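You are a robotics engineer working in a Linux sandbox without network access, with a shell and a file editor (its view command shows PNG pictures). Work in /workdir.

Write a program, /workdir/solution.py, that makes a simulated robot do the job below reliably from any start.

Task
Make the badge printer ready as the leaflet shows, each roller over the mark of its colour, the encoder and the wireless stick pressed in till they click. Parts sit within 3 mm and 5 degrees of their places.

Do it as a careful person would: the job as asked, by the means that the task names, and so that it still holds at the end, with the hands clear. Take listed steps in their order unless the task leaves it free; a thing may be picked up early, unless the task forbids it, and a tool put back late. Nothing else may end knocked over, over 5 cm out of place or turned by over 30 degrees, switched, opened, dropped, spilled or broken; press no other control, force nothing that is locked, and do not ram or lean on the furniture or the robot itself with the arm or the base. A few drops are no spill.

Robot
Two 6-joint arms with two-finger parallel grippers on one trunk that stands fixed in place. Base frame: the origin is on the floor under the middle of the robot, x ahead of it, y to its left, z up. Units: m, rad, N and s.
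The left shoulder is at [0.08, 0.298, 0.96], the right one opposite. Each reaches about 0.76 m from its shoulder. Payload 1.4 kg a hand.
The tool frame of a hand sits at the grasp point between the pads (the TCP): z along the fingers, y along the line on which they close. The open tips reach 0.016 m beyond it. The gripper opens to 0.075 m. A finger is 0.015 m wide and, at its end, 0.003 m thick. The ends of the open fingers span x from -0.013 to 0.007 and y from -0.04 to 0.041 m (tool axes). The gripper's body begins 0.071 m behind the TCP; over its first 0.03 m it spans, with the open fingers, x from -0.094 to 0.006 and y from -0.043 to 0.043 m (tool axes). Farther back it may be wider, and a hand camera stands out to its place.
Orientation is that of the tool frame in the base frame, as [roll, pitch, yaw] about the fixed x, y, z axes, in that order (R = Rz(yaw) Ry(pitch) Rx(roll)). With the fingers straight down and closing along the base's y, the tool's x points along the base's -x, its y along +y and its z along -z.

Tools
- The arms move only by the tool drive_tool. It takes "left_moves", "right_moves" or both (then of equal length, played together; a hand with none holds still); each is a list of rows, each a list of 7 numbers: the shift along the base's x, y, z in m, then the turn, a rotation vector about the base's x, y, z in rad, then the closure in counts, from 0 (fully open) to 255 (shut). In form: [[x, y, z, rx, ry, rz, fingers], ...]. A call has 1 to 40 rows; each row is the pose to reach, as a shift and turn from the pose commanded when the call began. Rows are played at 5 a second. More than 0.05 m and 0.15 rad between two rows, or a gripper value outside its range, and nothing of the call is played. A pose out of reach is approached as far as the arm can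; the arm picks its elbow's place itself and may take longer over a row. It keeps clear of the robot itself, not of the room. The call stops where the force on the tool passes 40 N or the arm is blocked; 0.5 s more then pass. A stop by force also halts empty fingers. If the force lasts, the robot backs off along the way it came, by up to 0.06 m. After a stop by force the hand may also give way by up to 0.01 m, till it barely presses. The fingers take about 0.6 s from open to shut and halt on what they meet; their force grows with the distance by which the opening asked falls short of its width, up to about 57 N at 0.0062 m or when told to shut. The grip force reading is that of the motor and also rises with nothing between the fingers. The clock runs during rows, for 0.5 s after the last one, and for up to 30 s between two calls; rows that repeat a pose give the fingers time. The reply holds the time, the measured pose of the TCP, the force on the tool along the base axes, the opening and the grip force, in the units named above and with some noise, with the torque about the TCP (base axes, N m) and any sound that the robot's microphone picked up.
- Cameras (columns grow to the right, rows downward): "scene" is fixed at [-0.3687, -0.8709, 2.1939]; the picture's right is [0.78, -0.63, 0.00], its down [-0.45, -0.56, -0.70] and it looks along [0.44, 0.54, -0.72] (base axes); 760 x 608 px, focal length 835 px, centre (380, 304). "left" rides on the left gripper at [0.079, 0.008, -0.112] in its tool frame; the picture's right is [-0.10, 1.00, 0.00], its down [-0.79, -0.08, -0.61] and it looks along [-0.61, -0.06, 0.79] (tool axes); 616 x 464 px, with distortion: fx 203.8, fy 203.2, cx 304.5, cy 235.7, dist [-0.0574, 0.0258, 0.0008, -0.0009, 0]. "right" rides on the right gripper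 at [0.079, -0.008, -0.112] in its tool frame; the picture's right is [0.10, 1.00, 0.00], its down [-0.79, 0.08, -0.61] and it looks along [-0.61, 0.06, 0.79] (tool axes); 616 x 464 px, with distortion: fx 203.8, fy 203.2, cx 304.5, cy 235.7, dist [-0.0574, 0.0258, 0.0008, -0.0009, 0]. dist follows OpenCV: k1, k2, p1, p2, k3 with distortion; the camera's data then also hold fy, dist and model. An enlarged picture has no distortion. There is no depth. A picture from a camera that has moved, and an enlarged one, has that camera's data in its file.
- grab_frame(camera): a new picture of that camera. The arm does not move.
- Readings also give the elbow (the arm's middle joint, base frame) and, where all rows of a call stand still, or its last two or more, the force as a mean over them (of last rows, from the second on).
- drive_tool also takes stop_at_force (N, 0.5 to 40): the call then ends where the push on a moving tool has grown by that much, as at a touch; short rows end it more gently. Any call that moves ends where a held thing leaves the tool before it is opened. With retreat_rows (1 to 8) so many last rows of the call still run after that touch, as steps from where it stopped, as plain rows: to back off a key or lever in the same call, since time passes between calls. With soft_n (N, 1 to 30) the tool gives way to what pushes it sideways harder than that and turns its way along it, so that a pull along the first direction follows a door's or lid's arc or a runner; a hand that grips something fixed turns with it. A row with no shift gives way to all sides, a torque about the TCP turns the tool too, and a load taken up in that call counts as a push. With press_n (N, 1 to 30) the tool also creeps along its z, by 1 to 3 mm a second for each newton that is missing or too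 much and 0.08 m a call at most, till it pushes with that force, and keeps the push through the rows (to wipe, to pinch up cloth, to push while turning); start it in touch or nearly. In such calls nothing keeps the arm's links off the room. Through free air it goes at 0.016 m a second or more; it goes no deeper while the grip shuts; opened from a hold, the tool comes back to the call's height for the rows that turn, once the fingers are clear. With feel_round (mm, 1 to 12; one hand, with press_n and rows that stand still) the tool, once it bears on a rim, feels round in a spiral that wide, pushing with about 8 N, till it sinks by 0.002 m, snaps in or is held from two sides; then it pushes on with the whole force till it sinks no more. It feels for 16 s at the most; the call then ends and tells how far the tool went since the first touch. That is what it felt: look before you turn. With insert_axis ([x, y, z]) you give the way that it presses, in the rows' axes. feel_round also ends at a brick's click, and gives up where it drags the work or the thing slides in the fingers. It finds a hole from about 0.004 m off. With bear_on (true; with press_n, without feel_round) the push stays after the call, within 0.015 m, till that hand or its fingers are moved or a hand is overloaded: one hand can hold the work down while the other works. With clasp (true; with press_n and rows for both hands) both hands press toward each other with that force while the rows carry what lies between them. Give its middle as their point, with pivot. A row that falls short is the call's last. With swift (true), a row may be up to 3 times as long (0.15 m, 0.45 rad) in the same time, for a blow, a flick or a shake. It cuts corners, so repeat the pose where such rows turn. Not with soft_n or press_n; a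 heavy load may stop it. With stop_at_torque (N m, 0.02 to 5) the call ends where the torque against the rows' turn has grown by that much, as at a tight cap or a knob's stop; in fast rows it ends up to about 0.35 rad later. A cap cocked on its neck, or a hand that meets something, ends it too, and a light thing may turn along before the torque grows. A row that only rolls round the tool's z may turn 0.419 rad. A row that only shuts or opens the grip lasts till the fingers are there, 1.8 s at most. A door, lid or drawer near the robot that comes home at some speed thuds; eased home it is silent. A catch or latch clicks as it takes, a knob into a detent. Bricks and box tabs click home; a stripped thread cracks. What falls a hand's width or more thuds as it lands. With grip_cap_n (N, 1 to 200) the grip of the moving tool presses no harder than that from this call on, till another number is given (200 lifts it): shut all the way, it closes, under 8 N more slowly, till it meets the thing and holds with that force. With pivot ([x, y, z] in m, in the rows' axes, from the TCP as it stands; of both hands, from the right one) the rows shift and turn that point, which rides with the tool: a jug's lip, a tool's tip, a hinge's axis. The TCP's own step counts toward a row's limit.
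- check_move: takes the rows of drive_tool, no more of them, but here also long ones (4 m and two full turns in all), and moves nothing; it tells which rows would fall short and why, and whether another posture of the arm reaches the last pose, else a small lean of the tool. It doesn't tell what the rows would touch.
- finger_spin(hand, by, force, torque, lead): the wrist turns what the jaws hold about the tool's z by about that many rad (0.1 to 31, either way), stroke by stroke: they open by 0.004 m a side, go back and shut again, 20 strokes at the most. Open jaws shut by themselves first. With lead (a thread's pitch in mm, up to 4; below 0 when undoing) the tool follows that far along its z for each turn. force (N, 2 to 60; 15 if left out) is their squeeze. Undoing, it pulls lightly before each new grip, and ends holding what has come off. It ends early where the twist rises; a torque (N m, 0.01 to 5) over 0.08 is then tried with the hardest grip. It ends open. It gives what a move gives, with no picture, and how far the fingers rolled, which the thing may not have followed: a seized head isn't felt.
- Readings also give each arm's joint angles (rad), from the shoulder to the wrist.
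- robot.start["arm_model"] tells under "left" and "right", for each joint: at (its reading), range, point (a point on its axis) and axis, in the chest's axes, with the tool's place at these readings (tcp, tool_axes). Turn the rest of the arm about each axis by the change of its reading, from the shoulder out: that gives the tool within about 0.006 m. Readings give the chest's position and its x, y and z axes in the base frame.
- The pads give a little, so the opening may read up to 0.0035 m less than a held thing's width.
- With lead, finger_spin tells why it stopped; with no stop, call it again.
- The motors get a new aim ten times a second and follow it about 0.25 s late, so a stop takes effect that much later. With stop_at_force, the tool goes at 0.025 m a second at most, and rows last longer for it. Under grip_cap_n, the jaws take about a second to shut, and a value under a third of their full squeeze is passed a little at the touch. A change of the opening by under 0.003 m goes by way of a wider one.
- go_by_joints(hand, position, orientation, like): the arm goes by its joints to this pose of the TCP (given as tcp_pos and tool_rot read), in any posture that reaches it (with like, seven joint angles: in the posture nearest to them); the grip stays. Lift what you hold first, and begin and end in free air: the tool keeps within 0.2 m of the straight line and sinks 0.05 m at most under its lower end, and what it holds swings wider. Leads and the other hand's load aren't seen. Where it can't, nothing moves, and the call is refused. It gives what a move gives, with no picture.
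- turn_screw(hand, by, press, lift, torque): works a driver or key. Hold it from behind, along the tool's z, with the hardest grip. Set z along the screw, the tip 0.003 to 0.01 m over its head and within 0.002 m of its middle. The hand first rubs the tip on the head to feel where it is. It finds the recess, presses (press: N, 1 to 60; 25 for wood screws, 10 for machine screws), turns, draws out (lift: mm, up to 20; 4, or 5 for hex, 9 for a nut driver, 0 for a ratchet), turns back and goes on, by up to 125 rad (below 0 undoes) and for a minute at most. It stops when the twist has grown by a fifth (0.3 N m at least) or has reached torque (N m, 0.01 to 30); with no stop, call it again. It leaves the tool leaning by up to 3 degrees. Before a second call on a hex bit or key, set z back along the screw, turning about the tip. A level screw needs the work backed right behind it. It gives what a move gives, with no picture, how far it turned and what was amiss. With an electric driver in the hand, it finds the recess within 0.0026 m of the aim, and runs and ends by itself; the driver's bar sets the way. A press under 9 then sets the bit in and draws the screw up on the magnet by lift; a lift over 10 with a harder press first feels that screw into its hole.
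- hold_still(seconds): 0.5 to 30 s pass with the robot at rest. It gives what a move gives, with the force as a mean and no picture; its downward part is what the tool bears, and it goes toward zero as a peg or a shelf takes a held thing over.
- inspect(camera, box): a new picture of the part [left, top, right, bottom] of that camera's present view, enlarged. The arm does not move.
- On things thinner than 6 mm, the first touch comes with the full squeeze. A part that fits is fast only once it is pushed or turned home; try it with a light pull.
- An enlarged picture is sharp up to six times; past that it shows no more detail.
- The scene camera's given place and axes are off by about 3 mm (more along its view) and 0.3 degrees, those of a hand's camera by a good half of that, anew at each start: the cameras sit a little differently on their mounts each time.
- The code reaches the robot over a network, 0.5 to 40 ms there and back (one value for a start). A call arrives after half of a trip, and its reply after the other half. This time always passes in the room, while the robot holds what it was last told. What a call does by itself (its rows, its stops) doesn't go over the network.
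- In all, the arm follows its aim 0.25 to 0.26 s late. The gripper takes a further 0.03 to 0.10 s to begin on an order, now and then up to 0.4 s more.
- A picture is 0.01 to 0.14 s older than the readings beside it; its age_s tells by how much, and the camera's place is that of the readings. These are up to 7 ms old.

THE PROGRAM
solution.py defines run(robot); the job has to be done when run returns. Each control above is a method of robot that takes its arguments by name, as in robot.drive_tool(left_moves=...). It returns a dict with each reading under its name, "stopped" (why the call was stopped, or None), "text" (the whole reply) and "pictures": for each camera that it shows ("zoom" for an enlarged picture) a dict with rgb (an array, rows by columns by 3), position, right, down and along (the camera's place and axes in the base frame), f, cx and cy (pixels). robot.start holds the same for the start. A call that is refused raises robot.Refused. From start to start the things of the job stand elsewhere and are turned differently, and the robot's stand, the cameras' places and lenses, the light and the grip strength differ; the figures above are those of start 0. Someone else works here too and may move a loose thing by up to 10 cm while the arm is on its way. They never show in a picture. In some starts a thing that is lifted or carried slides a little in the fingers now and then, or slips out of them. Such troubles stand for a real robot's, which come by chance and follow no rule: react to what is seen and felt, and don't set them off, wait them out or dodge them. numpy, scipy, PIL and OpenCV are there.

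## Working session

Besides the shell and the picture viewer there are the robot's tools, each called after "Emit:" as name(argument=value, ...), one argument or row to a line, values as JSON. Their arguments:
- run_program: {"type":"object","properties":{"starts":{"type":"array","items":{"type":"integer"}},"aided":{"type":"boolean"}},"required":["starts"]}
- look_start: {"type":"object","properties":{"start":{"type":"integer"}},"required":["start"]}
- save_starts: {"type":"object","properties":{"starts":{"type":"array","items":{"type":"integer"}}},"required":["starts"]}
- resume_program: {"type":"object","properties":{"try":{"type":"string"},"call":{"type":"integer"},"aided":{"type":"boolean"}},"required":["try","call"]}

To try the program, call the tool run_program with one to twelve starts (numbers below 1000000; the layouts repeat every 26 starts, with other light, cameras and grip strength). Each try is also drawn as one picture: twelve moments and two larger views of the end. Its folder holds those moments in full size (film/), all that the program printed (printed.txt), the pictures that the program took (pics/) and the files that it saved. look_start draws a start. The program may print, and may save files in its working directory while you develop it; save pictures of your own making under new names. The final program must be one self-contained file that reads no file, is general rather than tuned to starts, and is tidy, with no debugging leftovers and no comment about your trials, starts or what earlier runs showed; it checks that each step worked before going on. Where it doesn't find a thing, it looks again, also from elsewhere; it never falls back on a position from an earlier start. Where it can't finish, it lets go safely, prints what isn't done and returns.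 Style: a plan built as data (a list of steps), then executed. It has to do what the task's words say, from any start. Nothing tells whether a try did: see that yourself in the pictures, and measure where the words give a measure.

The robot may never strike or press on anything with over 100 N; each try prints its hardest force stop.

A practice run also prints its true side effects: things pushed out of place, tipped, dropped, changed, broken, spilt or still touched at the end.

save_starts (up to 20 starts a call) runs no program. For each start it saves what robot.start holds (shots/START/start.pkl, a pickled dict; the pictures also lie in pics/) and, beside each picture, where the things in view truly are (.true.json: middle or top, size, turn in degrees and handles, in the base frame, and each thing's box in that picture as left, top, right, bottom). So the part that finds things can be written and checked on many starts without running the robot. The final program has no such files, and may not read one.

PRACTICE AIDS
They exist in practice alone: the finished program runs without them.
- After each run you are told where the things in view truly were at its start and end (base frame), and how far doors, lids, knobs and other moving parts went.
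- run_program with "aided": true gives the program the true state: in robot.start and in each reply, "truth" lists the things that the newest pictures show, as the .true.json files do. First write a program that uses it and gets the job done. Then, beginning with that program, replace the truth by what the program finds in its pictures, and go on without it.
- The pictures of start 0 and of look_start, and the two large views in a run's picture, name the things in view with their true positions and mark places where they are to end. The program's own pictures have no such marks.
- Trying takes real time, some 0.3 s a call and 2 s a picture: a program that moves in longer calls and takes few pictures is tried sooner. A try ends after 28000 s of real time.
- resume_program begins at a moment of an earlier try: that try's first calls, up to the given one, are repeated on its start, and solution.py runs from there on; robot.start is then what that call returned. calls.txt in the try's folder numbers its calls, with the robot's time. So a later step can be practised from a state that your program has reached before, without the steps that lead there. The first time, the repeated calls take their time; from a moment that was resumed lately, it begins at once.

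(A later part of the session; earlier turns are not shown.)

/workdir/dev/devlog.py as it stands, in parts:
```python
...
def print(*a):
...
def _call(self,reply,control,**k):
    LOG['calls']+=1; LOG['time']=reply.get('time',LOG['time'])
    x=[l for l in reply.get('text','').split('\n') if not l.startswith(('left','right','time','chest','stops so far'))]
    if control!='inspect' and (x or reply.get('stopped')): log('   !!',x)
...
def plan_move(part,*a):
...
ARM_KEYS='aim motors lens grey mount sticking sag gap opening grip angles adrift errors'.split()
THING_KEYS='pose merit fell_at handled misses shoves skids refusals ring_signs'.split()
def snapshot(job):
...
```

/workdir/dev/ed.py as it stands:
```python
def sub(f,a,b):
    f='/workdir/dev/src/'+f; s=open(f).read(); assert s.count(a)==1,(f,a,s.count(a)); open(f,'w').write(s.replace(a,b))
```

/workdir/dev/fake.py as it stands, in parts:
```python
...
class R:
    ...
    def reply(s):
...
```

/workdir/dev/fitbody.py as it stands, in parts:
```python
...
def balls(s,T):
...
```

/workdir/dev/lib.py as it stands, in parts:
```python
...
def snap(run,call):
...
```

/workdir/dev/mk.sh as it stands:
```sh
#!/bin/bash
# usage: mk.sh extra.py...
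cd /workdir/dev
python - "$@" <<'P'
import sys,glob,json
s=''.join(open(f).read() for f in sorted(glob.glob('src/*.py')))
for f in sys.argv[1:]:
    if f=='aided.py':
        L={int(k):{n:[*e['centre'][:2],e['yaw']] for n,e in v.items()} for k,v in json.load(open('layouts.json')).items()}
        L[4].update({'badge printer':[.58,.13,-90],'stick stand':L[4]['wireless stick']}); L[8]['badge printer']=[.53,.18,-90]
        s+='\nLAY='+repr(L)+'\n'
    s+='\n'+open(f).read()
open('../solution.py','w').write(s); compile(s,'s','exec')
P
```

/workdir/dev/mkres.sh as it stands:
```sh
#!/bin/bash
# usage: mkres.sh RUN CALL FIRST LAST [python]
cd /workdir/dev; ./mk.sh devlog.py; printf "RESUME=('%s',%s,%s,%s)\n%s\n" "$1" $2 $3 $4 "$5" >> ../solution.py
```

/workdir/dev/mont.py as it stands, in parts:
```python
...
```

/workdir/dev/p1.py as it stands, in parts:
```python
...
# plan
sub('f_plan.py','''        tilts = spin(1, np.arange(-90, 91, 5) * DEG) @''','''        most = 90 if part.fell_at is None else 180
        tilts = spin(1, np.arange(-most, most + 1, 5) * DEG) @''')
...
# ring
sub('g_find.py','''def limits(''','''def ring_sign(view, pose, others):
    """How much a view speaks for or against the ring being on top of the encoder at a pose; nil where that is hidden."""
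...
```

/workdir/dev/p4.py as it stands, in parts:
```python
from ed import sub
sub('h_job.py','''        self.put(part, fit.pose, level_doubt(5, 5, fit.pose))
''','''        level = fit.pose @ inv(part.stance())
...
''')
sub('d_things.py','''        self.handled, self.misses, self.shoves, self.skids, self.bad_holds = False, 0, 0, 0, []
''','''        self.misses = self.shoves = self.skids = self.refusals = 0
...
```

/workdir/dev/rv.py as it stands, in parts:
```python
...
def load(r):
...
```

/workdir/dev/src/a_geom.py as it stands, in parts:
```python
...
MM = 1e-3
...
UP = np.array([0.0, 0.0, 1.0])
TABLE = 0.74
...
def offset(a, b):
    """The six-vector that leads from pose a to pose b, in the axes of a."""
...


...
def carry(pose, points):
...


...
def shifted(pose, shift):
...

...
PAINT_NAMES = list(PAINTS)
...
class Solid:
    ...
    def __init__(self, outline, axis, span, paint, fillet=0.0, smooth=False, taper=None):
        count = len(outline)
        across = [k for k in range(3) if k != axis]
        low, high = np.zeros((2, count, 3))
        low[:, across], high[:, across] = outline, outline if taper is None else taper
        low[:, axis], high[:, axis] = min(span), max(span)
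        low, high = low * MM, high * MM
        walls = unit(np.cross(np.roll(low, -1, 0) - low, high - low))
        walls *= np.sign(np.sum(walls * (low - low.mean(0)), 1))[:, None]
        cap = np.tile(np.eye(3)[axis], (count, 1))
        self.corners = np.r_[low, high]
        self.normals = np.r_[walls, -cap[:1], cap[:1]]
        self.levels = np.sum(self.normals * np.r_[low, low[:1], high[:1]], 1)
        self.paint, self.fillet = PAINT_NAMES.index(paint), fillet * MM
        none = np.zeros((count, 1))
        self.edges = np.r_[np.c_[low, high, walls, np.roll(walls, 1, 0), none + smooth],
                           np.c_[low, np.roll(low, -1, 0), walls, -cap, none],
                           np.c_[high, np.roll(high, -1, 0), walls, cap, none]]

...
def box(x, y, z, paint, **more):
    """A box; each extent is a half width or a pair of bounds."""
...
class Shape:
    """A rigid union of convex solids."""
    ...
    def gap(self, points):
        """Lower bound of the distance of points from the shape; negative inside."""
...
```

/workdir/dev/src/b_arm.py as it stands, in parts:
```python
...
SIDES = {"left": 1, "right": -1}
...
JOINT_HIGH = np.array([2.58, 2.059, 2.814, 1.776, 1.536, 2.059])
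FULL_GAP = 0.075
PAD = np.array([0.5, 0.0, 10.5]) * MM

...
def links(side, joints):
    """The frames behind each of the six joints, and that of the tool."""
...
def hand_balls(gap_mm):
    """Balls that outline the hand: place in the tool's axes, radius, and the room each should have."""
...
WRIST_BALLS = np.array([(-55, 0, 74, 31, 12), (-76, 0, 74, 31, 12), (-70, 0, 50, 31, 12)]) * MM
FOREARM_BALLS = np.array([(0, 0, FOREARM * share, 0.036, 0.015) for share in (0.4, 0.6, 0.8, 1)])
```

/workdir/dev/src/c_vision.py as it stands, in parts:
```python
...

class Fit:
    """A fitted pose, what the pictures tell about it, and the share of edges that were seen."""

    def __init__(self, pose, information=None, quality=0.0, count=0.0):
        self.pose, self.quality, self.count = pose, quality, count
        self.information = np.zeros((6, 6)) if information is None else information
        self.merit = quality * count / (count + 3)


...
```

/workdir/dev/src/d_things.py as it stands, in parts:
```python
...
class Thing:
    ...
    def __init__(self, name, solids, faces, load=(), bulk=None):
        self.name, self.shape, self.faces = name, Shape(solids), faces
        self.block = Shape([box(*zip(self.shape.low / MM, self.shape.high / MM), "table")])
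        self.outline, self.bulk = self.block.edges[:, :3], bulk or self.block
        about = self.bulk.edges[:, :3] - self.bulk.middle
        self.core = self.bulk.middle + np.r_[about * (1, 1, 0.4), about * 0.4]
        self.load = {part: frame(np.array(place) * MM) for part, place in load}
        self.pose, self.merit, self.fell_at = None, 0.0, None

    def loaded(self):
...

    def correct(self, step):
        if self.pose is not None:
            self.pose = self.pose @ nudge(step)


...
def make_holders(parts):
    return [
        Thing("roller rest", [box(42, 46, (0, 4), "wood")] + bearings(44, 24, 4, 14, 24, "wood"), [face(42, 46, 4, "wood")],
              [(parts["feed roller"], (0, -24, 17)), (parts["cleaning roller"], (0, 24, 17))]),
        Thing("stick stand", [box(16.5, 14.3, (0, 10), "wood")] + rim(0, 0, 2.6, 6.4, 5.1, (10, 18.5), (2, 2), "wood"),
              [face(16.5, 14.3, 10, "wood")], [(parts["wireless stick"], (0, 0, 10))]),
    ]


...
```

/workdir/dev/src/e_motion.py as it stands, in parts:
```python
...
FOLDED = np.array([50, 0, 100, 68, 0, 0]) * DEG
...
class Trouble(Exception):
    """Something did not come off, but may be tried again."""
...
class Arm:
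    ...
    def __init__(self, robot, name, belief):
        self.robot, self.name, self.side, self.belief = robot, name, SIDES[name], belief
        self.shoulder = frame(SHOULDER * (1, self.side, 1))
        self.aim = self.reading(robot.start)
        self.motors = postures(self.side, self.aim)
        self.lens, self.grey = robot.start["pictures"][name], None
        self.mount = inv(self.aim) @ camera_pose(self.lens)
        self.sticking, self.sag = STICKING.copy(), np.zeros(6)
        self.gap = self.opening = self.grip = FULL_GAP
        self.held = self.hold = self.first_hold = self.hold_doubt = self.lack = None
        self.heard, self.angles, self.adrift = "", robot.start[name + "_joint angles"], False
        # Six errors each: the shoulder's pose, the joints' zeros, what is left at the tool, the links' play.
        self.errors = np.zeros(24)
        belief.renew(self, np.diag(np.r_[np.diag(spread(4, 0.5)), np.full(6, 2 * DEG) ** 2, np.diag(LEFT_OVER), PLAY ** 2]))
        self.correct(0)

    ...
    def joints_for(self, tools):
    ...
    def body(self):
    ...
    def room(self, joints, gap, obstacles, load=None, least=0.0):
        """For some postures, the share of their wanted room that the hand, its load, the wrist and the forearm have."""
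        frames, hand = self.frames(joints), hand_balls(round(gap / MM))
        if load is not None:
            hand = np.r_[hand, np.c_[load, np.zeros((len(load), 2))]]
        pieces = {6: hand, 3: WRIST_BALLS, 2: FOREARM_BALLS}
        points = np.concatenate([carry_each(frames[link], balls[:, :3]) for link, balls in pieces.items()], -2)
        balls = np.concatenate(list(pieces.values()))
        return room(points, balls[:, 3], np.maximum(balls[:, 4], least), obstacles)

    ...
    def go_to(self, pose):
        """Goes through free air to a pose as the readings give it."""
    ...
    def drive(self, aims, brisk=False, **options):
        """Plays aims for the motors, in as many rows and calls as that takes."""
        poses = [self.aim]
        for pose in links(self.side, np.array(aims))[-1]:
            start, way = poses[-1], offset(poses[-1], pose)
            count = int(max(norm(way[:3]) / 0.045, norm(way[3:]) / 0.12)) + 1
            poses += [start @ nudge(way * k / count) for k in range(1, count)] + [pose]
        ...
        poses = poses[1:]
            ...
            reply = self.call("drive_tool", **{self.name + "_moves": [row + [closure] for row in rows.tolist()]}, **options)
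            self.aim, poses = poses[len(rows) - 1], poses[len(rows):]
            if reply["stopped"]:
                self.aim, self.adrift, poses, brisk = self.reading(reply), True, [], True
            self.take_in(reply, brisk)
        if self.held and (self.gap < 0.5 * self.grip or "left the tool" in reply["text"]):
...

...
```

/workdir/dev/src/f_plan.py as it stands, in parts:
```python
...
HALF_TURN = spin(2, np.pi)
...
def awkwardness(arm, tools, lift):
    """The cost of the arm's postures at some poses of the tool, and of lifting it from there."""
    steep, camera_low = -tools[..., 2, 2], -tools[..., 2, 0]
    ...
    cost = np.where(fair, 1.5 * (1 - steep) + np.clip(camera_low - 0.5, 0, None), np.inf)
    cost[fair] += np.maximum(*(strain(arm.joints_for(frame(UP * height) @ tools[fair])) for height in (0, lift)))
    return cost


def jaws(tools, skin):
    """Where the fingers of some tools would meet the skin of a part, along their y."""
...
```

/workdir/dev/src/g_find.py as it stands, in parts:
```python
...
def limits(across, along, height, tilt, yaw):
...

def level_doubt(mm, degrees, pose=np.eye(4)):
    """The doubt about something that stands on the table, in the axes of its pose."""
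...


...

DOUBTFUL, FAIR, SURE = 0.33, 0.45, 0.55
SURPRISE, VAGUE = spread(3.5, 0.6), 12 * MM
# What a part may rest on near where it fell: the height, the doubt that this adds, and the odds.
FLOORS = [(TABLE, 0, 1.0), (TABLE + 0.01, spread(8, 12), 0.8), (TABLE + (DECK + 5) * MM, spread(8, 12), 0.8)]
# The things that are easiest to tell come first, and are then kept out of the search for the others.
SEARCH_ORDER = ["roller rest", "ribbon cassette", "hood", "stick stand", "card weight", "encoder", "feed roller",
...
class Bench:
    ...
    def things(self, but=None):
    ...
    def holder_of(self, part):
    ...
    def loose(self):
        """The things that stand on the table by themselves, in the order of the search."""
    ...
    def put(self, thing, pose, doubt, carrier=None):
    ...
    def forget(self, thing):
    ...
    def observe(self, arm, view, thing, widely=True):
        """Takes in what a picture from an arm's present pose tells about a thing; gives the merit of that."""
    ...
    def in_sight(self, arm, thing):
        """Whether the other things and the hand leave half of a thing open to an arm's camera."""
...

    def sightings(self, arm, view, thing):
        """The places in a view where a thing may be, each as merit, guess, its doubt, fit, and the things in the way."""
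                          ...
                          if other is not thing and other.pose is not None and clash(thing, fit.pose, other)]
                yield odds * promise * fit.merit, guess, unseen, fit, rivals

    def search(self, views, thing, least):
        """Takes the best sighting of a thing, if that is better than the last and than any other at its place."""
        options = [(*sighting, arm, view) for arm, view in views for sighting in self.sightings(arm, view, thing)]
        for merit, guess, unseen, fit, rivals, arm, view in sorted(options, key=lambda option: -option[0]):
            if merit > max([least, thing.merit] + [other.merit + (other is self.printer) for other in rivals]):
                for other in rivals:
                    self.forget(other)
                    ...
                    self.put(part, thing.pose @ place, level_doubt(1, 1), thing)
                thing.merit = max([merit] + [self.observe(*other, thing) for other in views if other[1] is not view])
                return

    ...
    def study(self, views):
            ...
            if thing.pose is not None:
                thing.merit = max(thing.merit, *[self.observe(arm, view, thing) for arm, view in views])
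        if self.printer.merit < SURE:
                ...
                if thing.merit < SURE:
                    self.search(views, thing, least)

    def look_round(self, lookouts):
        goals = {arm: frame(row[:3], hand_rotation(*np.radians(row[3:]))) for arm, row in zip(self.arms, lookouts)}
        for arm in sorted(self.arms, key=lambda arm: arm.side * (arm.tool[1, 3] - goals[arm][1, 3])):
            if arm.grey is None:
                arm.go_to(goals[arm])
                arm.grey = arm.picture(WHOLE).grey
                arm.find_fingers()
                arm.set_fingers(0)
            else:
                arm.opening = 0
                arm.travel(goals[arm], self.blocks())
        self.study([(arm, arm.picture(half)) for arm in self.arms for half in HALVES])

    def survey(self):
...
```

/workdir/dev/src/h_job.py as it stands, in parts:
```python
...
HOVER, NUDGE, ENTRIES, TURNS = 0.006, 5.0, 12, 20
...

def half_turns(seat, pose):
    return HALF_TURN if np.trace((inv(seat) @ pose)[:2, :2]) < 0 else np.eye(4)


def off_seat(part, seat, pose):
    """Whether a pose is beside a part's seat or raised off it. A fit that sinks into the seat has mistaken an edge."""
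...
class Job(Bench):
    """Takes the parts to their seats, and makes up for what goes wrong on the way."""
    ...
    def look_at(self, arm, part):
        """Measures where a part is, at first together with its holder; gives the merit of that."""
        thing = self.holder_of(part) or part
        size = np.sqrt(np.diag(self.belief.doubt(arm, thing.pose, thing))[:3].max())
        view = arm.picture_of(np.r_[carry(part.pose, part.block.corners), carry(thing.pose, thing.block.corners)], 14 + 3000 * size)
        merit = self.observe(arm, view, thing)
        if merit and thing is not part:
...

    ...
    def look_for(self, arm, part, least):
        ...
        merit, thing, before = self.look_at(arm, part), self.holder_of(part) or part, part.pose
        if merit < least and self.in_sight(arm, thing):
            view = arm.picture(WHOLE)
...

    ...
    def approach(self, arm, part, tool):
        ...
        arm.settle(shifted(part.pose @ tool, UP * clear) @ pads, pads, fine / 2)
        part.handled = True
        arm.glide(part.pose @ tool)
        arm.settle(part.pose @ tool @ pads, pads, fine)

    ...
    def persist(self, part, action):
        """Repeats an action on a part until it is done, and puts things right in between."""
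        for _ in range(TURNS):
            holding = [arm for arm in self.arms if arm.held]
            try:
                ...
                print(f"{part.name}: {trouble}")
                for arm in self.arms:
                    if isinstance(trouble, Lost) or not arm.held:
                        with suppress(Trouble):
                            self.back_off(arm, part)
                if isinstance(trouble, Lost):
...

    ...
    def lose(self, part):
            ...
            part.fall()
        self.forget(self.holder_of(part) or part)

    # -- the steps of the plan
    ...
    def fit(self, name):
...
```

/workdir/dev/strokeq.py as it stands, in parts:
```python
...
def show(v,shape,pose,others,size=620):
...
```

```bash
cd /workdir/dev; python - <<'EOF'
from ed import sub
# 1. rows that fall short end the call
sub('e_motion.py','''            self.aim, poses = poses[len(rows) - 1], poses[len(rows):]
            if reply["stopped"]:
''','''            self.aim, poses = poses[len(rows) - 1], poses[len(rows):]
            stop = reply["stopped"] or ("out of reach" in reply["text"] and "the arm fell short")
            if stop:
''')
sub('e_motion.py','''        if reply["stopped"]:
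            raise Trouble(reply["stopped"])
''','''        if stop:
            raise Trouble(stop)
''')
# 2. the robot's own board
sub('b_arm.py','''FULL_GAP = 0.075
''','''# The board on which the arms stand, with a margin.
BOARD = Shape([box((-150, 175), 450, (700, 880), "black")])
FULL_GAP = 0.075
''')
sub('e_motion.py','''np.maximum(balls[:, 4], least), obstacles)''','''np.maximum(balls[:, 4], least), obstacles + [(BOARD, np.eye(4))])''')
# 3. setbacks
sub('e_motion.py','''        self.heard, self.angles, self.adrift = "", robot.start[name + "_joint angles"], False
''','''        self.heard, self.angles, self.adrift, self.setbacks = "", robot.start[name + "_joint angles"], False, []
''')
sub('f_plan.py','''    """The cost of the arm's postures at some poses of the tool, and of lifting it from there."""''',
'''    """The cost of the arm's postures at some poses of the tool and when lifted from there; more near its setbacks."""''')
sub('f_plan.py','''for height in (0, lift)))
    return cost
''','''for height in (0, lift)))
    for pose in arm.setbacks:
        cost += np.exp(-np.sum(((tools - pose) / (0.7, 0.7, 0.7, 0.12)) ** 2, (-2, -1)))
    return cost
''')
sub('h_job.py','''        for _ in range(TURNS):
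''','''        for arm in self.arms:
            arm.setbacks = []
        for _ in range(TURNS):
''')
sub('h_job.py','''                for arm in self.arms:
                    if isinstance(trouble, Lost) or not arm.held:
''','''                for arm in self.arms:
                    arm.setbacks.append(arm.tool)
                    if isinstance(trouble, Lost) or not arm.held:
''')
sub('h_job.py','''        part.handled = True
''','''        if norm(offset(arm.tool, shifted(part.pose @ tool, UP * clear))[:3]) > 0.013:
            raise Trouble("something is in the hand's way")
        part.handled = True
''')
# 4. places where a thing was sought in vain
sub('d_things.py','''        self.pose, self.merit, self.fell_at = None, 0.0, None
''','''        self.berths, self.pose, self.merit, self.fell_at, self.absences = dict(self.load), None, 0.0, None, []
''')
sub('d_things.py','''    def correct(self, step):
        if self.pose''','''    def credit(self, pose):
        """The weight of a sighting at a pose, which is less where the thing has been missed before."""
        return 0.75 ** sum(norm(place - pose[:3, 3]) < 0.015 for place in self.absences)

    def confirmed(self):
        """Whether the thing has been seen well at the very place where it was missed."""
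        return SURE * self.credit(self.pose) <= min(self.merit, SURE * 0.9)

    def correct(self, step):
        if self.pose''')
sub('g_find.py','''DOUBTFUL, FAIR, SURE = 0.33, 0.45, 0.55
''','')
sub('c_vision.py','''class Fit:
''','''DOUBTFUL, FAIR, SURE = 0.33, 0.45, 0.55


class Fit:
''')
sub('h_job.py','''        if merit < least and self.in_sight(arm, thing):''','''        if merit < least and self.in_sight(arm, thing) and not thing.confirmed():''')
sub('h_job.py','''        self.forget(self.holder_of(part) or part)
''','''        thing = self.holder_of(part) or part
        thing.absences.append(thing.pose[:3, 3])
        self.forget(thing)
''')
sub('g_find.py','''                yield odds * promise * fit.merit, guess, unseen, fit, rivals
''','''                if floor == TABLE or self.propped(thing, fit.pose):
                    yield odds * promise * fit.merit / thing.crispness, guess, unseen, fit, rivals
''')
sub('g_find.py','''    def sightings(self, arm, view, thing):''','''    def propped(self, thing, pose):
        """Whether a thing at some pose would be close to another that may bear it."""
        return any(other.bulk.gap(carry(inv(other.pose) @ pose, thing.outline)).min() < 0.008 for other in self.things(thing))

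    def sightings(self, arm, view, thing):''')
sub('g_find.py','''        for merit, guess, unseen, fit, rivals, arm, view in sorted(options, key=lambda option: -option[0]):
            if merit > max([least, thing.merit] + [other.merit + (other is self.printer) for other in rivals]):
''','''        for merit, guess, unseen, fit, rivals, arm, view in sorted(options, key=lambda o: -o[0] * thing.credit(o[3].pose)):
            credit = thing.credit(fit.pose)
            if merit > least and credit * merit > max([thing.merit] + [other.merit + (other is self.printer) for other in rivals]):
''')
sub('g_find.py','''                thing.merit = max([merit] + [self''','''                thing.merit = credit * max([merit] + [self''')
sub('g_find.py','''                thing.merit = max(thing.merit, *[self.observe(arm, view, thing) for arm, view in views])''',
'''                thing.merit = max(thing.merit, *[thing.credit(thing.pose) * self.observe(arm, view, thing) for arm, view in views])''')
sub('g_find.py','''                    self.search(views, thing, least)

''','''                    self.search(views, thing, least)
        for holder in self.holders:
            for part in holder.berths:
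                if part in self.loose() and part.pose is not None and holder.pose is not None:
                    self.settle_in(part, holder)

    def settle_in(self, part, holder):
        """Counts a part that has dropped back into its holder as held by that again."""
        pose = holder.pose @ holder.berths[part]
        pose = pose @ half_turns(pose, part.pose)
        if part.misses < 2 and np.all(np.abs(offset(pose, part.pose)) < limits(7, 8, 7, 8, 8)):
            holder.load[part] = holder.berths[part]
            self.put(part, pose, level_doubt(1, 1), holder)

''')
sub('h_job.py','''def half_turns(seat, pose):
    return HALF_TURN if np.trace((inv(seat) @ pose)[:2, :2]) < 0 else np.eye(4)


''','')
sub('g_find.py','''def level_doubt(''','''def half_turns(seat, pose):
    return HALF_TURN if np.trace((inv(seat) @ pose)[:2, :2]) < 0 else np.eye(4)


def level_doubt(''')
sub('d_things.py','''        self.load = {part:''','''        # The flanks of a round thing fade into its shadow, so that fewer of its edges show.
        self.crispness = 0.7 if solids[0].smooth else 1.0
        self.load = {part:''')
sub('a_geom.py','''        self.paint, self.fillet = PAINT_NAMES.index(paint), fillet * MM''','''        self.paint, self.fillet, self.smooth = PAINT_NAMES.index(paint), fillet * MM, smooth''')
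sub('d_things.py','''[box(16.5, 14.3, (0, 10), "wood")]''','''[box(16.5, 14.3, (0, 10), "wood", fillet=1)]''')
EOF
sed -i "s/skids refusals ring_signs'/skids refusals ring_signs absences'/; s/if not l.startswith(('left','right','time','chest','stops so far'))/if 'out of reach' in l or not l.startswith(('left','right','time','chest','stops so far'))/" devlog.py; grep -n "THING_KEYS=\|out of reach" devlog.py; python t112.py
```

```text
54:    x=[l for l in reply.get('text','').split('\n') if 'out of reach' in l or not l.startswith(('left','right','time','chest','stops so far'))]
89:THING_KEYS='pose merit fell_at handled misses shoves skids refusals ring_signs absences'.split()
[0.34 0.25 0.79] [0.32 0.18 0.81] 0.37198061554753514
42 home q0.35 n6 [(np.float64(0.44), np.float64(0.44), 7, [4, -7, -5, 0, 0, 0]), (np.float64(0.37), np.float64(0.43), 9, [-1, -5, 2, 2, -3, 1]), (np.float64(0.29), np.float64(0.42), 7, [1, -7, -6, 0, 0, 0])] [0.8, 0.27, 0.18]
58 home q0.17 n4 [(np.float64(0.23), np.float64(0.29), 7, [-3, -2, 5, 1, -3, 0]), (np.float64(0.22), np.float64(0.25), 5, [-1, -2, -5, 0, 0, 0]), (np.float64(0.07), np.float64(0.17), 5, [-15, -2, 4, 1, 1, -1])] [0.5, 0.17, 0.08]
59 home q0.25 n5 [(np.float64(0.25), np.float64(0.31), 7, [-3, -3, 5, -2, -2, 0]), (np.float64(0.25), np.float64(0.27), 5, [-1, -2, -5, 0, 0, 0]), (np.float64(0.09), np.float64(0.21), 5, [-10, -2, 4, -1, -5, -1])] [0.53, 0.17]
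65 home q0.43 n8 [(np.float64(0.44), np.float64(0.43), 7, [2, 4, -3, 0, 0, -1]), (np.float64(0.39), np.float64(0.46), 8, [3, -2, 3, 0, 0, -1]), (np.float64(0.37), np.float64(0.43), 7, [2, 3, -3, 0, 0, -1])] [0.77, 0.35, 0.3]
```

```bash
cd /workdir/dev; python - <<'EOF'
from ed import sub
sub('d_things.py','''        return SURE * self.credit(self.pose) <= min(self.merit, SURE * 0.9)
''','''        credit = self.credit(self.pose)
        return credit < 1 and self.merit >= SURE * credit
''')
sub('g_find.py','limits(7, 8, 7, 8, 8)','limits(7, 10, 7, 8, 8)')
EOF
cat > boardchk.py <<'EOF'
from lib import *
import re
def share(s,q):
    fr=links(s,q); P={6:hand_balls(75),3:WRIST_BALLS,2:FOREARM_BALLS}
    B=np.concatenate([np.c_[carry(fr[k],b[:,:3]),b[:,3:]] for k,b in P.items()])
    g=BOARD.gap(B[:,:3])-B[:,3]; return (g/B[:,4]).min(), g.min()*1000
n=0
for d in sorted(glob.glob('/workdir/runs/0[34]*')):
    try: lines=open(d+'/log.txt',errors='ignore').read().split('\n')
    except: continue
    for l in lines:
        m=re.match(r'PLAN (.*?) (left|right) .*?q\[(.*?)\].*?q\[(.*?)\]',l)
        if m:
            n+=1
            for k in (3,4):
                sh,g=share(SIDES[m[2]],np.radians([float(x) for x in m[k].split()]))
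                if sh<1.5: print(d[-12:],'%.2f %.0f'%(sh,g),k,l[5:120])
print(n)
EOF
python boardchk.py; cat > t105.py <<'EOF'
from lib import *
job,L=snap('046_start105',159); part=job.parts['card stack']; t=time.time()
m=plan_move(part,job.arms,job.things(),job.ground); print(m.arm.name,m.cost,np.degrees(m.arm.joints_for(part.pose@m.met)),m.target.drop,time.time()-t)
job,L=snap('046_start108',344); part=job.parts['wireless stick']
for k in range(4):
    m=plan_move(part,job.arms,job.things(),job.ground); print(m.arm.name,round(m.cost,2),m.met_width,np.degrees(m.arm.joints_for(part.pose@m.met)),m.target.drop)
    m.arm.setbacks.append(shifted(part.pose@m.met,UP*.06))
EOF
python t105.py
```

```text
/031_start23 -0.83 -10 3 card stack left cost5.3 w20 gap 38 tilt50u q[-70  57  75  48 -51  89] -> tilt90d q[-53  79  52 -43 -13  91] to [588
/031_start23 -1.23 -15 3 card stack left cost7.6 w20 gap 38 tilt50u q[-70  54  80  46 -51  87] -> tilt90d q[-53  78  52 -43 -14  90] to [588
/031_start23 -1.42 -17 3 card stack left cost9.9 w20 gap 38 tilt55u q[-70  55  82  43 -55  88] -> tilt90d q[-54  80  50 -42 -19  90] to [587
/032_start49 -1.19 -14 3 card stack left cost5.2 w20 gap 38 tilt50u q[-69  50  88  37 -51  93] -> tilt90d q[-53  78  53 -43 -14  90] to [588
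/037_start71 -0.20 -2 3 cleaning roller left cost0.2 w16 gap 34 tilt0d q[ 34  24 113  41  -2  12] -> tilt0d q[-6 48 57 74 -1 -7] to [478.6 
/037_start71 0.30 3 3 card stack left cost0.3 w54 gap 72 tilt15d q[-54  34  97  33  -3 -11] -> tilt15d q[-20  40  64  70  13  68] to [479
/039_start45 -0.20 -2 3 cleaning roller left cost0.2 w16 gap 34 tilt0d q[ 34  24 113  41  -2  12] -> tilt0d q[-6 48 57 74 -1 -7] to [473.6 
/039_start45 0.30 3 3 card stack left cost0.3 w54 gap 72 tilt15d q[-54  34  97  33  -3 -11] -> tilt15d q[-20  40  64  70  13  68] to [475
/040_start97 1.39 13 3 feed roller left cost0.0 w22 gap 39 tilt0d q[ 25  24 115  40  -2   2] -> tilt0d q[ 0 48 57 73 -2 -1] to [479.8 307.
/040_start97 -0.20 -2 3 cleaning roller left cost0.2 w16 gap 34 tilt0d q[ 34  24 113  41  -2  12] -> tilt0d q[-6 48 57 74 -1 -7] to [479.9 
/040_start97 0.30 3 3 card stack left cost0.3 w54 gap 72 tilt15d q[-54  34  97  33  -3 -11] -> tilt15d q[-20  40  64  70  13  68] to [479
/043_start53 -1.01 -9 3 card stack left cost2.7 w54 gap 72 tilt40d q[-54  29 118  -2 -15 -21] -> tilt40d q[-19  55  39  73  38  64] to [537
/043_start62 1.18 11 3 hopper lid right cost1.5 w36 gap 54 tilt40d q[ 56  32 104  19  36  61] -> tilt40d q[35 51 46 44 22 30] to [568.9 -3
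/044_start75 -0.98 -12 3 card stack left cost5.3 w20 gap 38 tilt50u q[-69  52  84  43 -51  89] -> tilt90d q[-53  78  53 -43 -14  90] to [588
/044_start77 0.18 2 3 encoder left cost0.7 w30 gap 48 tilt30d q[-47  27 112  22 -22 -52] -> tilt30d q[-20  56  42  71  29  65] to [537.4 
046_start101 -0.82 -10 3 card stack left cost5.3 w20 gap 38 tilt50u q[-68  50  90  34 -51  96] -> tilt90d q[-53  78  52 -43 -13  91] to [588
046_start103 -0.16 -1 3 encoder left cost0.7 w30 gap 48 tilt30d q[-48  27 112  22 -23 -52] -> tilt30d q[-20  56  43  71  29  66] to [534.7 
046_start105 -1.76 -16 3 card stack right cost2.8 w54 gap 72 tilt50d q[65 42 91 48 49 96] -> tilt50d q[ 27  57  41  52 -43 -48] to [537.5 39
046_start105 -0.17 -2 3 card stack left cost2.3 w54 gap 72 tilt35d q[-52  31 113   6 -13 -22] -> tilt35d q[-21  57  38  74  33  64] to [532
047_start105 -1.76 -16 3 card stack right cost2.8 w54 gap 72 tilt50d q[65 42 91 48 49 96] -> tilt50d q[ 27  57  41  52 -43 -48] to [537.5 39
858
left 3.4271013680916553 [-52.87  29.96 115.38  -1.04 -15.02 -20.81] 0.042 20.029388666152954
left 0.28 0.018000000000000002 [-38.75  55.39  52.32  60.52 -18.85 -55.9 ] 0.0
left 0.48 0.009000000000000001 [-34.08  55.33  52.17  58.22  14.1   34.43] 0.0
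left 1.06 0.018000000000000002 [-38.75  55.39  52.32  60.52 -18.85 -55.9 ] 0.0
left 1.26 0.009000000000000001 [-34.08  55.33  52.17  58.22  14.1   34.43] 0.0
```

```bash
cd /workdir/dev; cat > probe_body.py <<'EOF'

import pickle,re
QS=[(1,[-70,57,75,48,-51,89]),(1,[-70,54,80,46,-51,87]),(1,[-70,55,82,43,-55,88]),(1,[-69,50,88,37,-51,93]),(1,[-69,52,84,43,-51,89]),(1,[-68,50,90,34,-51,96]),
(1,[34,24,113,41,-2,12]),(1,[-54,34,97,33,-3,-11]),(1,[-54,29,118,-2,-15,-21]),(1,[-47,27,112,22,-22,-52]),(1,[-52,31,113,6,-13,-22]),(-1,[65,42,91,48,49,96]),(-1,[56,32,104,19,36,61])]
def run(robot):
    job=Job(robot); out=[]
    for s,q in QS:
        arm,other=job.arms[::s]
        other.go_to(links(other.side,FOLDED*(other.side,1,1,1,1,1))[-1])
        T=links(s,np.radians(q))[-1]; home=shifted(T,(0.06,0,0.17))
        try: arm.go_to(home)
        except Trouble as t: print(t); continue
        for way in ((1,0,0),(0,0,1)):
            way=np.array(way)
            rows=[[*(T[:3,3]-home[:3,3]+way*(0.04-0.002*i)),0,0,0,0] for i in range(40)]
            t=robot.check_move(**{arm.name+'_moves':rows})['text']; m=re.search(r'\(row (\d+): (.*?); short by ([\d.]+) m',t)
            margin=m and -40+2*(int(m[1])-1); out.append((s,q,way,margin,m and m[2])); print(q,way,margin,m and m[2])
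    pickle.dump(out,open('body.pkl','wb'))
EOF
./mk.sh probe_body.py
```

```text
(no output)
```

Emit:
run_program(
  starts=[0],
  aided=true,
)

```text
start 0: the program ran to its end; ended at 61 s after 78 calls; force stops 0; side effects: none; picture: runs/049_start0/film.png
truly, at the start (base frame, m): feed roller middle [0.331, 0.367, 0.757], turned -91.0 degrees; cleaning roller middle [0.332, 0.415, 0.757], turned -91.0 degrees; ribbon cassette middle [0.442, 0.677, 0.754], turned 147.0 degrees; printer hood middle [0.607, 0.552, 0.78], turned 86.0 degrees; card hopper middle [0.607, -0.008, 0.766], turned 177.0 degrees; blank card stack middle [0.481, -0.15, 0.75], turned 120.0 degrees; card weight middle [0.428, -0.275, 0.75], turned 68.0 degrees; hopper lid middle [0.355, 0.085, 0.751], turned -175.0 degrees; card catcher middle [0.635, -0.098, 0.754], turned 179.0 degrees; card encoder middle [0.418, 0.292, 0.75], turned -58.0 degrees; wireless stick middle [0.42, 0.22, 0.769], turned -63.0 degrees; roller rest middle [0.331, 0.391, 0.752], turned -91.0 degrees; stick stand middle [0.42, 0.22, 0.749], turned -63.0 degrees; badge printer middle [0.53, 0.23, 0.79], turned -90.0 degrees
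truly, at the end (base frame, m): feed roller middle [0.331, 0.367, 0.757], turned -91.0 degrees; cleaning roller middle [0.332, 0.415, 0.757], turned -91.0 degrees; ribbon cassette middle [0.442, 0.677, 0.754], turned 147.0 degrees; printer hood middle [0.607, 0.552, 0.78], turned 86.0 degrees; card hopper middle [0.607, -0.008, 0.766], turned 177.0 degrees; blank card stack middle [0.481, -0.15, 0.75], turned 120.0 degrees; card weight middle [0.428, -0.275, 0.75], turned 68.0 degrees; hopper lid middle [0.355, 0.085, 0.751], turned -175.0 degrees; card catcher middle [0.635, -0.098, 0.754], turned 179.0 degrees; card encoder middle [0.418, 0.292, 0.75], turned -58.0 degrees; wireless stick middle [0.42, 0.22, 0.769], turned -63.0 degrees; roller rest middle [0.331, 0.391, 0.752], turned -91.0 degrees; stick stand middle [0.42, 0.22, 0.749], turned -63.0 degrees; badge printer middle [0.53, 0.23, 0.79], turned -90.0 degrees; printer leaflet middle [0.788, 0.189, 0.873], turned -85.0 degrees
[-70, 57, 75, 48, -51, 89] [1 0 0] 12 the arm would meet the robot's body
[-70, 57, 75, 48, -51, 89] [0 0 1] None None
[-70, 54, 80, 46, -51, 87] [1 0 0] 8 the arm would meet the robot's body
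[-70, 54, 80, 46, -51, 87] [0 0 1] None None
[-70, 55, 82, 43, -55, 88] [1 0 0] 4 the arm would meet the robot's body
[-70, 55, 82, 43, -55, 88] [0 0 1] 34 the arm would meet the robot's body
[-69, 50, 88, 37, -51, 93] [1 0 0] 12 the arm would meet the robot's body
[-69, 50, 88, 37, -51, 93] [0 0 1] None None
[-69, 52, 84, 43, -51, 89] [1 0 0] 12 the arm would meet the robot's body
[-69, 52, 84, 43, -51, 89] [0 0 1] None None
[-68, 50, 90, 34, -51, 96] [1 0 0] 12 the arm would meet the robot's body
[-68, 50, 90, 34, -51, 96] [0 0 1] None None
[34, 24, 113, 41, -2, 12] [1 0 0] None None
[34, 24, 113, 41, -2, 12] [0 0 1] None None
[-54, 34, 97, 33, -3, -11] [1 0 0] 30 the arm would meet the robot's body
[-54, 34, 97, 33, -3, -11] [0 0 1] None None
[-54, 29, 118, -2, -15, -21] [1 0 0] 14 the arm would meet the robot's body
[-54, 29, 118, -2, -15, -21] [0 0 1] None None
[-47, 27, 112, 22, -22, -52] [1 0 0] 18 the arm would meet the robot's body
[-47, 27, 112, 22, -22, -52] [0 0 1] None None
[-52, 31, 113, 6, -13, -22] [1 0 0] 20 the arm would meet the robot's body
[-52, 31, 113, 6, -13, -22] [0 0 1] None None
[65, 42, 91, 48, 49, 96] [1 0 0] 2 the arm would meet the robot's body
[65, 42, 91, 48, 49, 96] [0 0 1] -40 the arm would meet the robot's body
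[56, 32, 104, 19, 36, 61] [1 0 0] 28 the arm would meet the robot's body
[56, 32, 104, 19, 36, 61] [0 0 1] None None
```

```bash
cd /workdir/dev; cat > fitbody2.py <<'EOF'
from lib import *
D=pickle.load(open('../runs/049_start0/body.pkl','rb'))
TB=Shape([box((-150,162),450,(700,866),'black')])
for s,q,way,margin,why in D:
    fr=links(s,np.radians(q)); P={6:hand_balls(75),3:WRIST_BALLS,2:FOREARM_BALLS}
    B=np.concatenate([np.c_[carry(fr[k],b[:,:3]),b[:,3:],b[:,:3]] for k,b in P.items()])
    g=TB.gap(B[:,:3])-B[:,3]; i=g.argmin(); print(q,way,margin,(why or '')[:28],'model %.0f'%(g[i]*1000),i,B[i]*1000)
EOF
python fitbody2.py
```

```text
[-70, 57, 75, 48, -51, 89] [1 0 0] 12 the arm would meet the robot model 3 301 [ 206.99 -102.93  860.71   42.     12.    -44.      0.   -166.  ]
[-70, 57, 75, 48, -51, 89] [0 0 1] None  model 3 301 [ 206.99 -102.93  860.71   42.     12.    -44.      0.   -166.  ]
[-70, 54, 80, 46, -51, 87] [1 0 0] 8 the arm would meet the robot model -2 301 [ 202.25  -89.93  865.66   42.     12.    -44.      0.   -166.  ]
[-70, 54, 80, 46, -51, 87] [0 0 1] None  model -2 301 [ 202.25  -89.93  865.66   42.     12.    -44.      0.   -166.  ]
[-70, 55, 82, 43, -55, 88] [1 0 0] 4 the arm would meet the robot model -4 301 [ 199.96  -83.59  852.67   42.     12.    -44.      0.   -166.  ]
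[-70, 55, 82, 43, -55, 88] [0 0 1] 34 the arm would meet the robot model -4 301 [ 199.96  -83.59  852.67   42.     12.    -44.      0.   -166.  ]
[-69, 50, 88, 37, -51, 93] [1 0 0] 12 the arm would meet the robot model -1 301 [ 202.75  -71.01  868.23   42.     12.    -44.      0.   -166.  ]
[-69, 50, 88, 37, -51, 93] [0 0 1] None  model -1 301 [ 202.75  -71.01  868.23   42.     12.    -44.      0.   -166.  ]
[-69, 52, 84, 43, -51, 89] [1 0 0] 12 the arm would meet the robot model 1 301 [ 205.28  -77.61  866.8    42.     12.    -44.      0.   -166.  ]
[-69, 52, 84, 43, -51, 89] [0 0 1] None  model 1 301 [ 205.28  -77.61  866.8    42.     12.    -44.      0.   -166.  ]
[-68, 50, 90, 34, -51, 96] [1 0 0] 12 the arm would meet the robot model 3 301 [ 207.2   -63.5   862.58   42.     12.    -44.      0.   -166.  ]
[-68, 50, 90, 34, -51, 96] [0 0 1] None  model 3 301 [ 207.2   -63.5   862.58   42.     12.    -44.      0.   -166.  ]
[34, 24, 113, 41, -2, 12] [1 0 0] None  model 12 298 [ 186.95  430.74  894.23   16.      9.     86.      9.   -121.  ]
[34, 24, 113, 41, -2, 12] [0 0 1] None  model 12 298 [ 186.95  430.74  894.23   16.      9.     86.      9.   -121.  ]
[-54, 34, 97, 33, -3, -11] [1 0 0] 30 the arm would meet the robot model 16 297 [ 193.68   62.89  862.23   16.      9.     86.     -9.   -121.  ]
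[-54, 34, 97, 33, -3, -11] [0 0 1] None  model 16 297 [ 193.68   62.89  862.23   16.      9.     86.     -9.   -121.  ]
[-54, 29, 118, -2, -15, -21] [1 0 0] 14 the arm would meet the robot model 4 297 [ 181.94   61.79  803.34   16.      9.     86.     -9.   -121.  ]
[-54, 29, 118, -2, -15, -21] [0 0 1] None  model 4 297 [ 181.94   61.79  803.34   16.      9.     86.     -9.   -121.  ]
[-47, 27, 112, 22, -22, -52] [1 0 0] 18 the arm would meet the robot model 15 298 [ 192.65   50.95  832.36   16.      9.     86.      9.   -121.  ]
[-47, 27, 112, 22, -22, -52] [0 0 1] None  model 15 298 [ 192.65   50.95  832.36   16.      9.     86.      9.   -121.  ]
[-52, 31, 113, 6, -13, -22] [1 0 0] 20 the arm would meet the robot model 11 297 [ 189.45   60.62  810.09   16.      9.     86.     -9.   -121.  ]
[-52, 31, 113, 6, -13, -22] [0 0 1] None  model 11 297 [ 189.45   60.62  810.09   16.      9.     86.     -9.   -121.  ]
[65, 42, 91, 48, 49, 96] [1 0 0] 2 the arm would meet the robot model -3 297 [ 175.18   68.09  782.     16.      9.     86.     -9.   -121.  ]
[65, 42, 91, 48, 49, 96] [0 0 1] -40 the arm would meet the robot model -3 297 [ 175.18   68.09  782.     16.      9.     86.     -9.   -121.  ]
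[56, 32, 104, 19, 36, 61] [1 0 0] 28 the arm would meet the robot model 24 297 [ 201.64   20.45  813.83   16.      9.     86.     -9.   -121.  ]
[56, 32, 104, 19, 36, 61] [0 0 1] None  model 24 297 [ 201.64   20.45  813.83   16.      9.     86.     -9.   -121.  ]
```

```bash
cd /workdir/dev; python - <<'EOF'
from ed import sub
sub('b_arm.py','''# The board on which the arms stand, with a margin.
BOARD = Shape([box((-150, 175), 450, (700, 880), "black")])''','''# The board on which the arms stand.
BOARD = Shape([box((-150, 159), 450, (700, 866), "black")])''')
EOF
./mkres.sh 046_start105 159 8 9 "BOARD=Shape([box((-150,-100),450,(700,866),'black')])"
```

```text
(no output)
```

Emit:
resume_program(
  try="046_start105",
  call=159,
  aided=true,
)

```text
start 105: the program ran to its end; ended at 412 s after 35 calls; force stops 0; side effects: none; picture: runs/050_start105/film.png
truly, at the start (base frame, m): feed roller middle [0.372, 0.345, 0.757], turned -104.0 degrees; cleaning roller middle [0.384, 0.391, 0.757], turned -104.0 degrees; ribbon cassette middle [0.368, 0.213, 0.754], turned -172.0 degrees; printer hood middle [0.542, 0.485, 0.78], turned -132.0 degrees; card hopper middle [0.667, -0.105, 0.766], turned 81.0 degrees; blank card stack middle [0.322, -0.008, 0.75], turned 152.0 degrees; card weight middle [0.46, -0.083, 0.75], turned -154.0 degrees; hopper lid middle [0.351, -0.165, 0.751], turned 72.0 degrees; card catcher middle [0.54, -0.28, 0.754], turned -19.0 degrees; card encoder middle [0.39, 0.525, 0.75], turned -82.0 degrees; wireless stick middle [0.385, 0.126, 0.769], turned -95.0 degrees; stick stand middle [0.385, 0.126, 0.749], turned -95.0 degrees; roller rest middle [0.378, 0.367, 0.752], turned -104.0 degrees; badge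 printer middle [0.53, 0.18, 0.79], turned -90.0 degrees
truly, at the end (base frame, m): printer hood middle [0.53, 0.18, 0.842], turned -90.0 degrees; card hopper middle [0.531, 0.05, 0.828], turned 90.0 degrees; blank card stack middle [0.531, 0.05, 0.816], turned 90.0 degrees; card weight middle [0.46, -0.083, 0.75], turned -154.0 degrees; hopper lid middle [0.351, -0.165, 0.751], turned 72.0 degrees; card catcher middle [0.54, -0.28, 0.754], turned -19.0 degrees; wireless stick middle [0.385, 0.126, 0.769], turned -95.0 degrees; roller rest middle [0.379, 0.368, 0.752], turned -104.0 degrees
t341 card stack: the arm fell short
```

```bash
cd /workdir/dev; grep -av "^    pic" ../runs/050_start105/log.txt | cut -c1-200 | head -60; ./mkres.sh 046_start112 68 2 4
```

```text
PLAN card stack right cost2.8 w54 gap 72 tilt50d q[65 42 91 48 49 96] -> tilt50d q[ 27  57  41  52 -43 -48] to [537.5 39.9 837.6]  c159 1.2s
   !! ["right hand out of reach, approached as far as the arm can: row 18 (row 18: the arm would meet the robot's body; short by 0.007 m and 0.0 rad)"]
SAY card stack: the arm fell short
PLAN card stack left cost2.8 w54 gap 72 tilt40d q[-53  29 117  -2 -15 -21] -> tilt40d q[-19  55  38  73  38  64] to [537.5 39.9 843.6]  c160 1.1s
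  r p8 dq[-0.1 -3.0 -3.9 6.9 0.0 -0.1] miss[-0.0 1.0 0.2 -0.9 -0.0 0.4] mm[0.7 1.1 -7.2] gap72.2 t346 c161 
  r p28 dq[-114.5 -27.7 17.6 -4.6 -48.4 -96.1] miss[0.0 -0.0 0.1 0.0 -0.0 -0.2] mm[-0.3 0.5 -0.2] gap72.2 t355 c164 
  l p28 dq[-103.5 18.8 14.9 -57.3 -15.4 -21.4] miss[-0.2 0.6 0.0 0.1 -0.3 0.0] mm[-1.9 1.4 -4.2] gap71.8 t361 c165 
  l p8 dq[0.0 6.8 1.0 -8.1 0.2 -0.0] miss[-0.1 0.2 0.1 0.4 0.4 -0.0] mm[-2.8 1.0 -2.6] gap71.8 t364 c167 
  l p5 dq[0.0 0.0 0.0 -0.7 -0.7 0.0] miss[0.0 -0.0 0.1 0.3 0.1 -0.0] mm[-0.8 1.3 -0.8] gap71.8 t366 c169 
  l p8 dq[0.1 3.9 0.5 -4.8 0.3 0.0] miss[-0.1 0.1 -0.1 0.4 0.1 -0.1] mm[-1.3 0.3 -1.2] gap71.8 t368 c170 
  l p5 dq[0.0 0.0 0.0 -0.3 -0.3 0.0] miss[0.0 -0.0 0.0 -0.2 -0.0 0.0] mm[0.5 -0.5 0.6] gap71.8 t370 c171 
  fingers 0.0 -> 53.6
  l p8 dq[0.0 -6.8 -1.1 7.8 0.0 0.0] miss[-0.0 -0.2 -0.1 0.0 -0.1 -0.1] mm[0.8 -1.0 1.8] gap53.6 t376 c173 
RELEASE cost2.2 gap62 drop0.042 at[537.2 39.5 -1.4] wanted [537.5 39.9 -1.4]
  l p28 dq[34.0 31.9 -83.9 74.0 53.8 85.3] miss[-0.0 -1.1 0.8 -0.7 -0.9 -0.7] mm[1.1 1.7 4.6] gap53.6 t384 c175 REL[-1.1 -1.5 77.4 -1.0 -0.9 -179.2]
  l p8 dq[0.2 0.9 3.4 -3.7 1.4 0.7] miss[0.0 -0.2 0.3 -0.1 -0.5 -0.1] mm[-0.2 1.4 -0.5] gap53.6 t387 c177 REL[0.2 -1.6 54.5 -0.0 -0.6 -179.8]
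  l p5 dq[0.0 0.0 0.0 -0.4 0.5 0.0] miss[0.0 0.1 -0.4 0.2 -0.2 -0.0] mm[0.8 0.4 0.3] gap53.6 t389 c179 REL[-2.0 -0.1 55.6 -0.4 0.3 -179.8]
  l p5 dq[0.0 0.0 0.0 0.0 0.2 -0.2] miss[0.0 -0.1 0.1 -0.2 -0.3 -0.2] mm[0.5 0.6 -0.2] gap53.6 t390 c180 REL[-2.0 -0.0 55.7 -0.2 0.4 -179.5]
  l p5 dq[0.0 0.0 0.0 0.0 0.3 0.0] miss[-0.0 -0.1 0.3 -0.3 0.3 -0.1] mm[-0.4 -1.0 0.2] gap53.6 t392 c181 REL[-1.2 1.8 56.2 -0.1 1.2 -179.7]
  l p5 dq[0.0 0.0 0.0 0.0 -0.4 0.0] miss[-0.0 0.1 -0.2 0.2 -0.0 0.1] mm[-0.1 -0.3 0.1] gap53.6 t394 c183 REL[-1.4 1.0 55.7 -0.1 0.7 -179.7]
  l p4 dq[0.0 1.2 0.0 0.0 0.0 0.0] miss[-0.0 -0.3 0.4 -0.3 -0.0 -0.1] mm[-0.1 -0.2 0.8] gap53.6 t397 c187 REL[0.4 -0.2 45.8 1.4 0.2 -179.5]
  l p4 dq[-0.0 0.2 0.5 -0.7 -0.0 -0.0] miss[0.1 0.0 0.0 -0.1 0.0 0.2] mm[0.6 0.5 -0.0] gap53.6 t399 c188 REL[-0.7 -0.5 42.0 1.1 0.2 -179.6]
  fingers 62.6 -> 62.7
  l p8 dq[0.0 0.5 -10.0 9.5 0.0 0.0] miss[-0.1 -0.0 0.8 -0.5 -0.0 -0.1] mm[-1.3 -0.2 -3.8] gap62.7 t404 c191 
DONE card stack True [0.2 -0.0 0.1 -0.0 0.0 0.0] t403
  l p28 dq[69.3 -56.4 72.5 -14.8 -38.4 -63.5] miss[0.1 0.1 -0.5 0.1 0.0 0.1] mm[1.1 1.7 1.9] gap62.7 t412 c194 
```

Emit:
resume_program(
  try="046_start112",
  call=68,
  aided=true,
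)

```text
start 112: the program ran to its end; ended at 280 s after 54 calls; force stops 0; side effects: none; picture: runs/051_start112/film.png
truly, at the start (base frame, m): feed roller middle [0.34, 0.247, 0.757], turned -119.0 degrees; cleaning roller middle [0.363, 0.289, 0.757], turned -119.0 degrees; ribbon cassette middle [0.361, 0.505, 0.754], turned -145.0 degrees; printer hood middle [0.584, 0.48, 0.78], turned -72.0 degrees; card hopper middle [0.525, -0.152, 0.766], turned -26.0 degrees; blank card stack middle [0.793, -0.162, 0.75], turned -61.0 degrees; card weight middle [0.401, -0.257, 0.75], turned 28.0 degrees; hopper lid middle [0.32, -0.008, 0.751], turned 163.0 degrees; card catcher middle [0.62, -0.267, 0.754], turned -1.0 degrees; card encoder middle [0.483, 0.471, 0.75], turned -65.0 degrees; wireless stick middle [0.39, 0.131, 0.769], turned -85.0 degrees; roller rest middle [0.351, 0.268, 0.752], turned -119.0 degrees
truly, at the end (base frame, m): feed roller middle [0.53, 0.206, 0.815], turned -90.0 degrees; cleaning roller middle [0.529, 0.154, 0.815], turned -90.0 degrees; ribbon cassette middle [0.361, 0.505, 0.754], turned -145.0 degrees; printer hood middle [0.584, 0.48, 0.78], turned -72.0 degrees; card hopper middle [0.52, -0.155, 0.766], turned -27.0 degrees; blank card stack middle [0.732, -0.197, 0.75], turned -22.0 degrees; card weight middle [0.401, -0.257, 0.75], turned 28.0 degrees; hopper lid middle [0.32, -0.008, 0.751], turned 163.0 degrees; card catcher middle [0.62, -0.267, 0.754], turned -1.0 degrees; card encoder middle [0.483, 0.471, 0.75], turned -65.0 degrees; wireless stick middle [0.39, 0.131, 0.769], turned -85.0 degrees; roller rest middle [0.352, 0.267, 0.752], turned -120.0 degrees; stick stand middle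 [0.39, 0.131, 0.749], turned -85.0 degrees
```

```bash
cd /workdir/dev; grep -a "^[A-Z]\|!!\|fingers" ../runs/051_start112/log.txt | cut -c1-200 | head -60
```

```text
PLAN feed roller left cost0.3 w22 gap 39 tilt10d q[-11  21 117  32   5  16] -> tilt10d q[-10  53  47  69  -1 -13] to [531.9 211.3 811.9]  c68 0.2s
  fingers 0.0 -> 20.2
RELEASE cost0.0 gap29 drop0.0 at[532.3 211.4 0.4] wanted [531.9 211.3 0.4]
  fingers 29.2 -> 29.1
DONE feed roller True [0.2 0.3 0.0 -0.0 0.0 -0.1] t230
PLAN cleaning roller left cost0.4 w16 gap 34 tilt15d q[ -1  22 117  27   9  25] -> tilt15d q[-17  50  52  62  -3 -19] to [532.5 159.5 811.7]  c96 0.2s
  fingers 0.0 -> 14.6
RELEASE cost0.1 gap23 drop0.0 at[532.7 159.5 0.4] wanted [532.5 159.5 0.4]
  fingers 23.6 -> 23.5
DONE cleaning roller True [-0.5 0.2 -0.2 -0.0 -0.0 -0.0] t274
```

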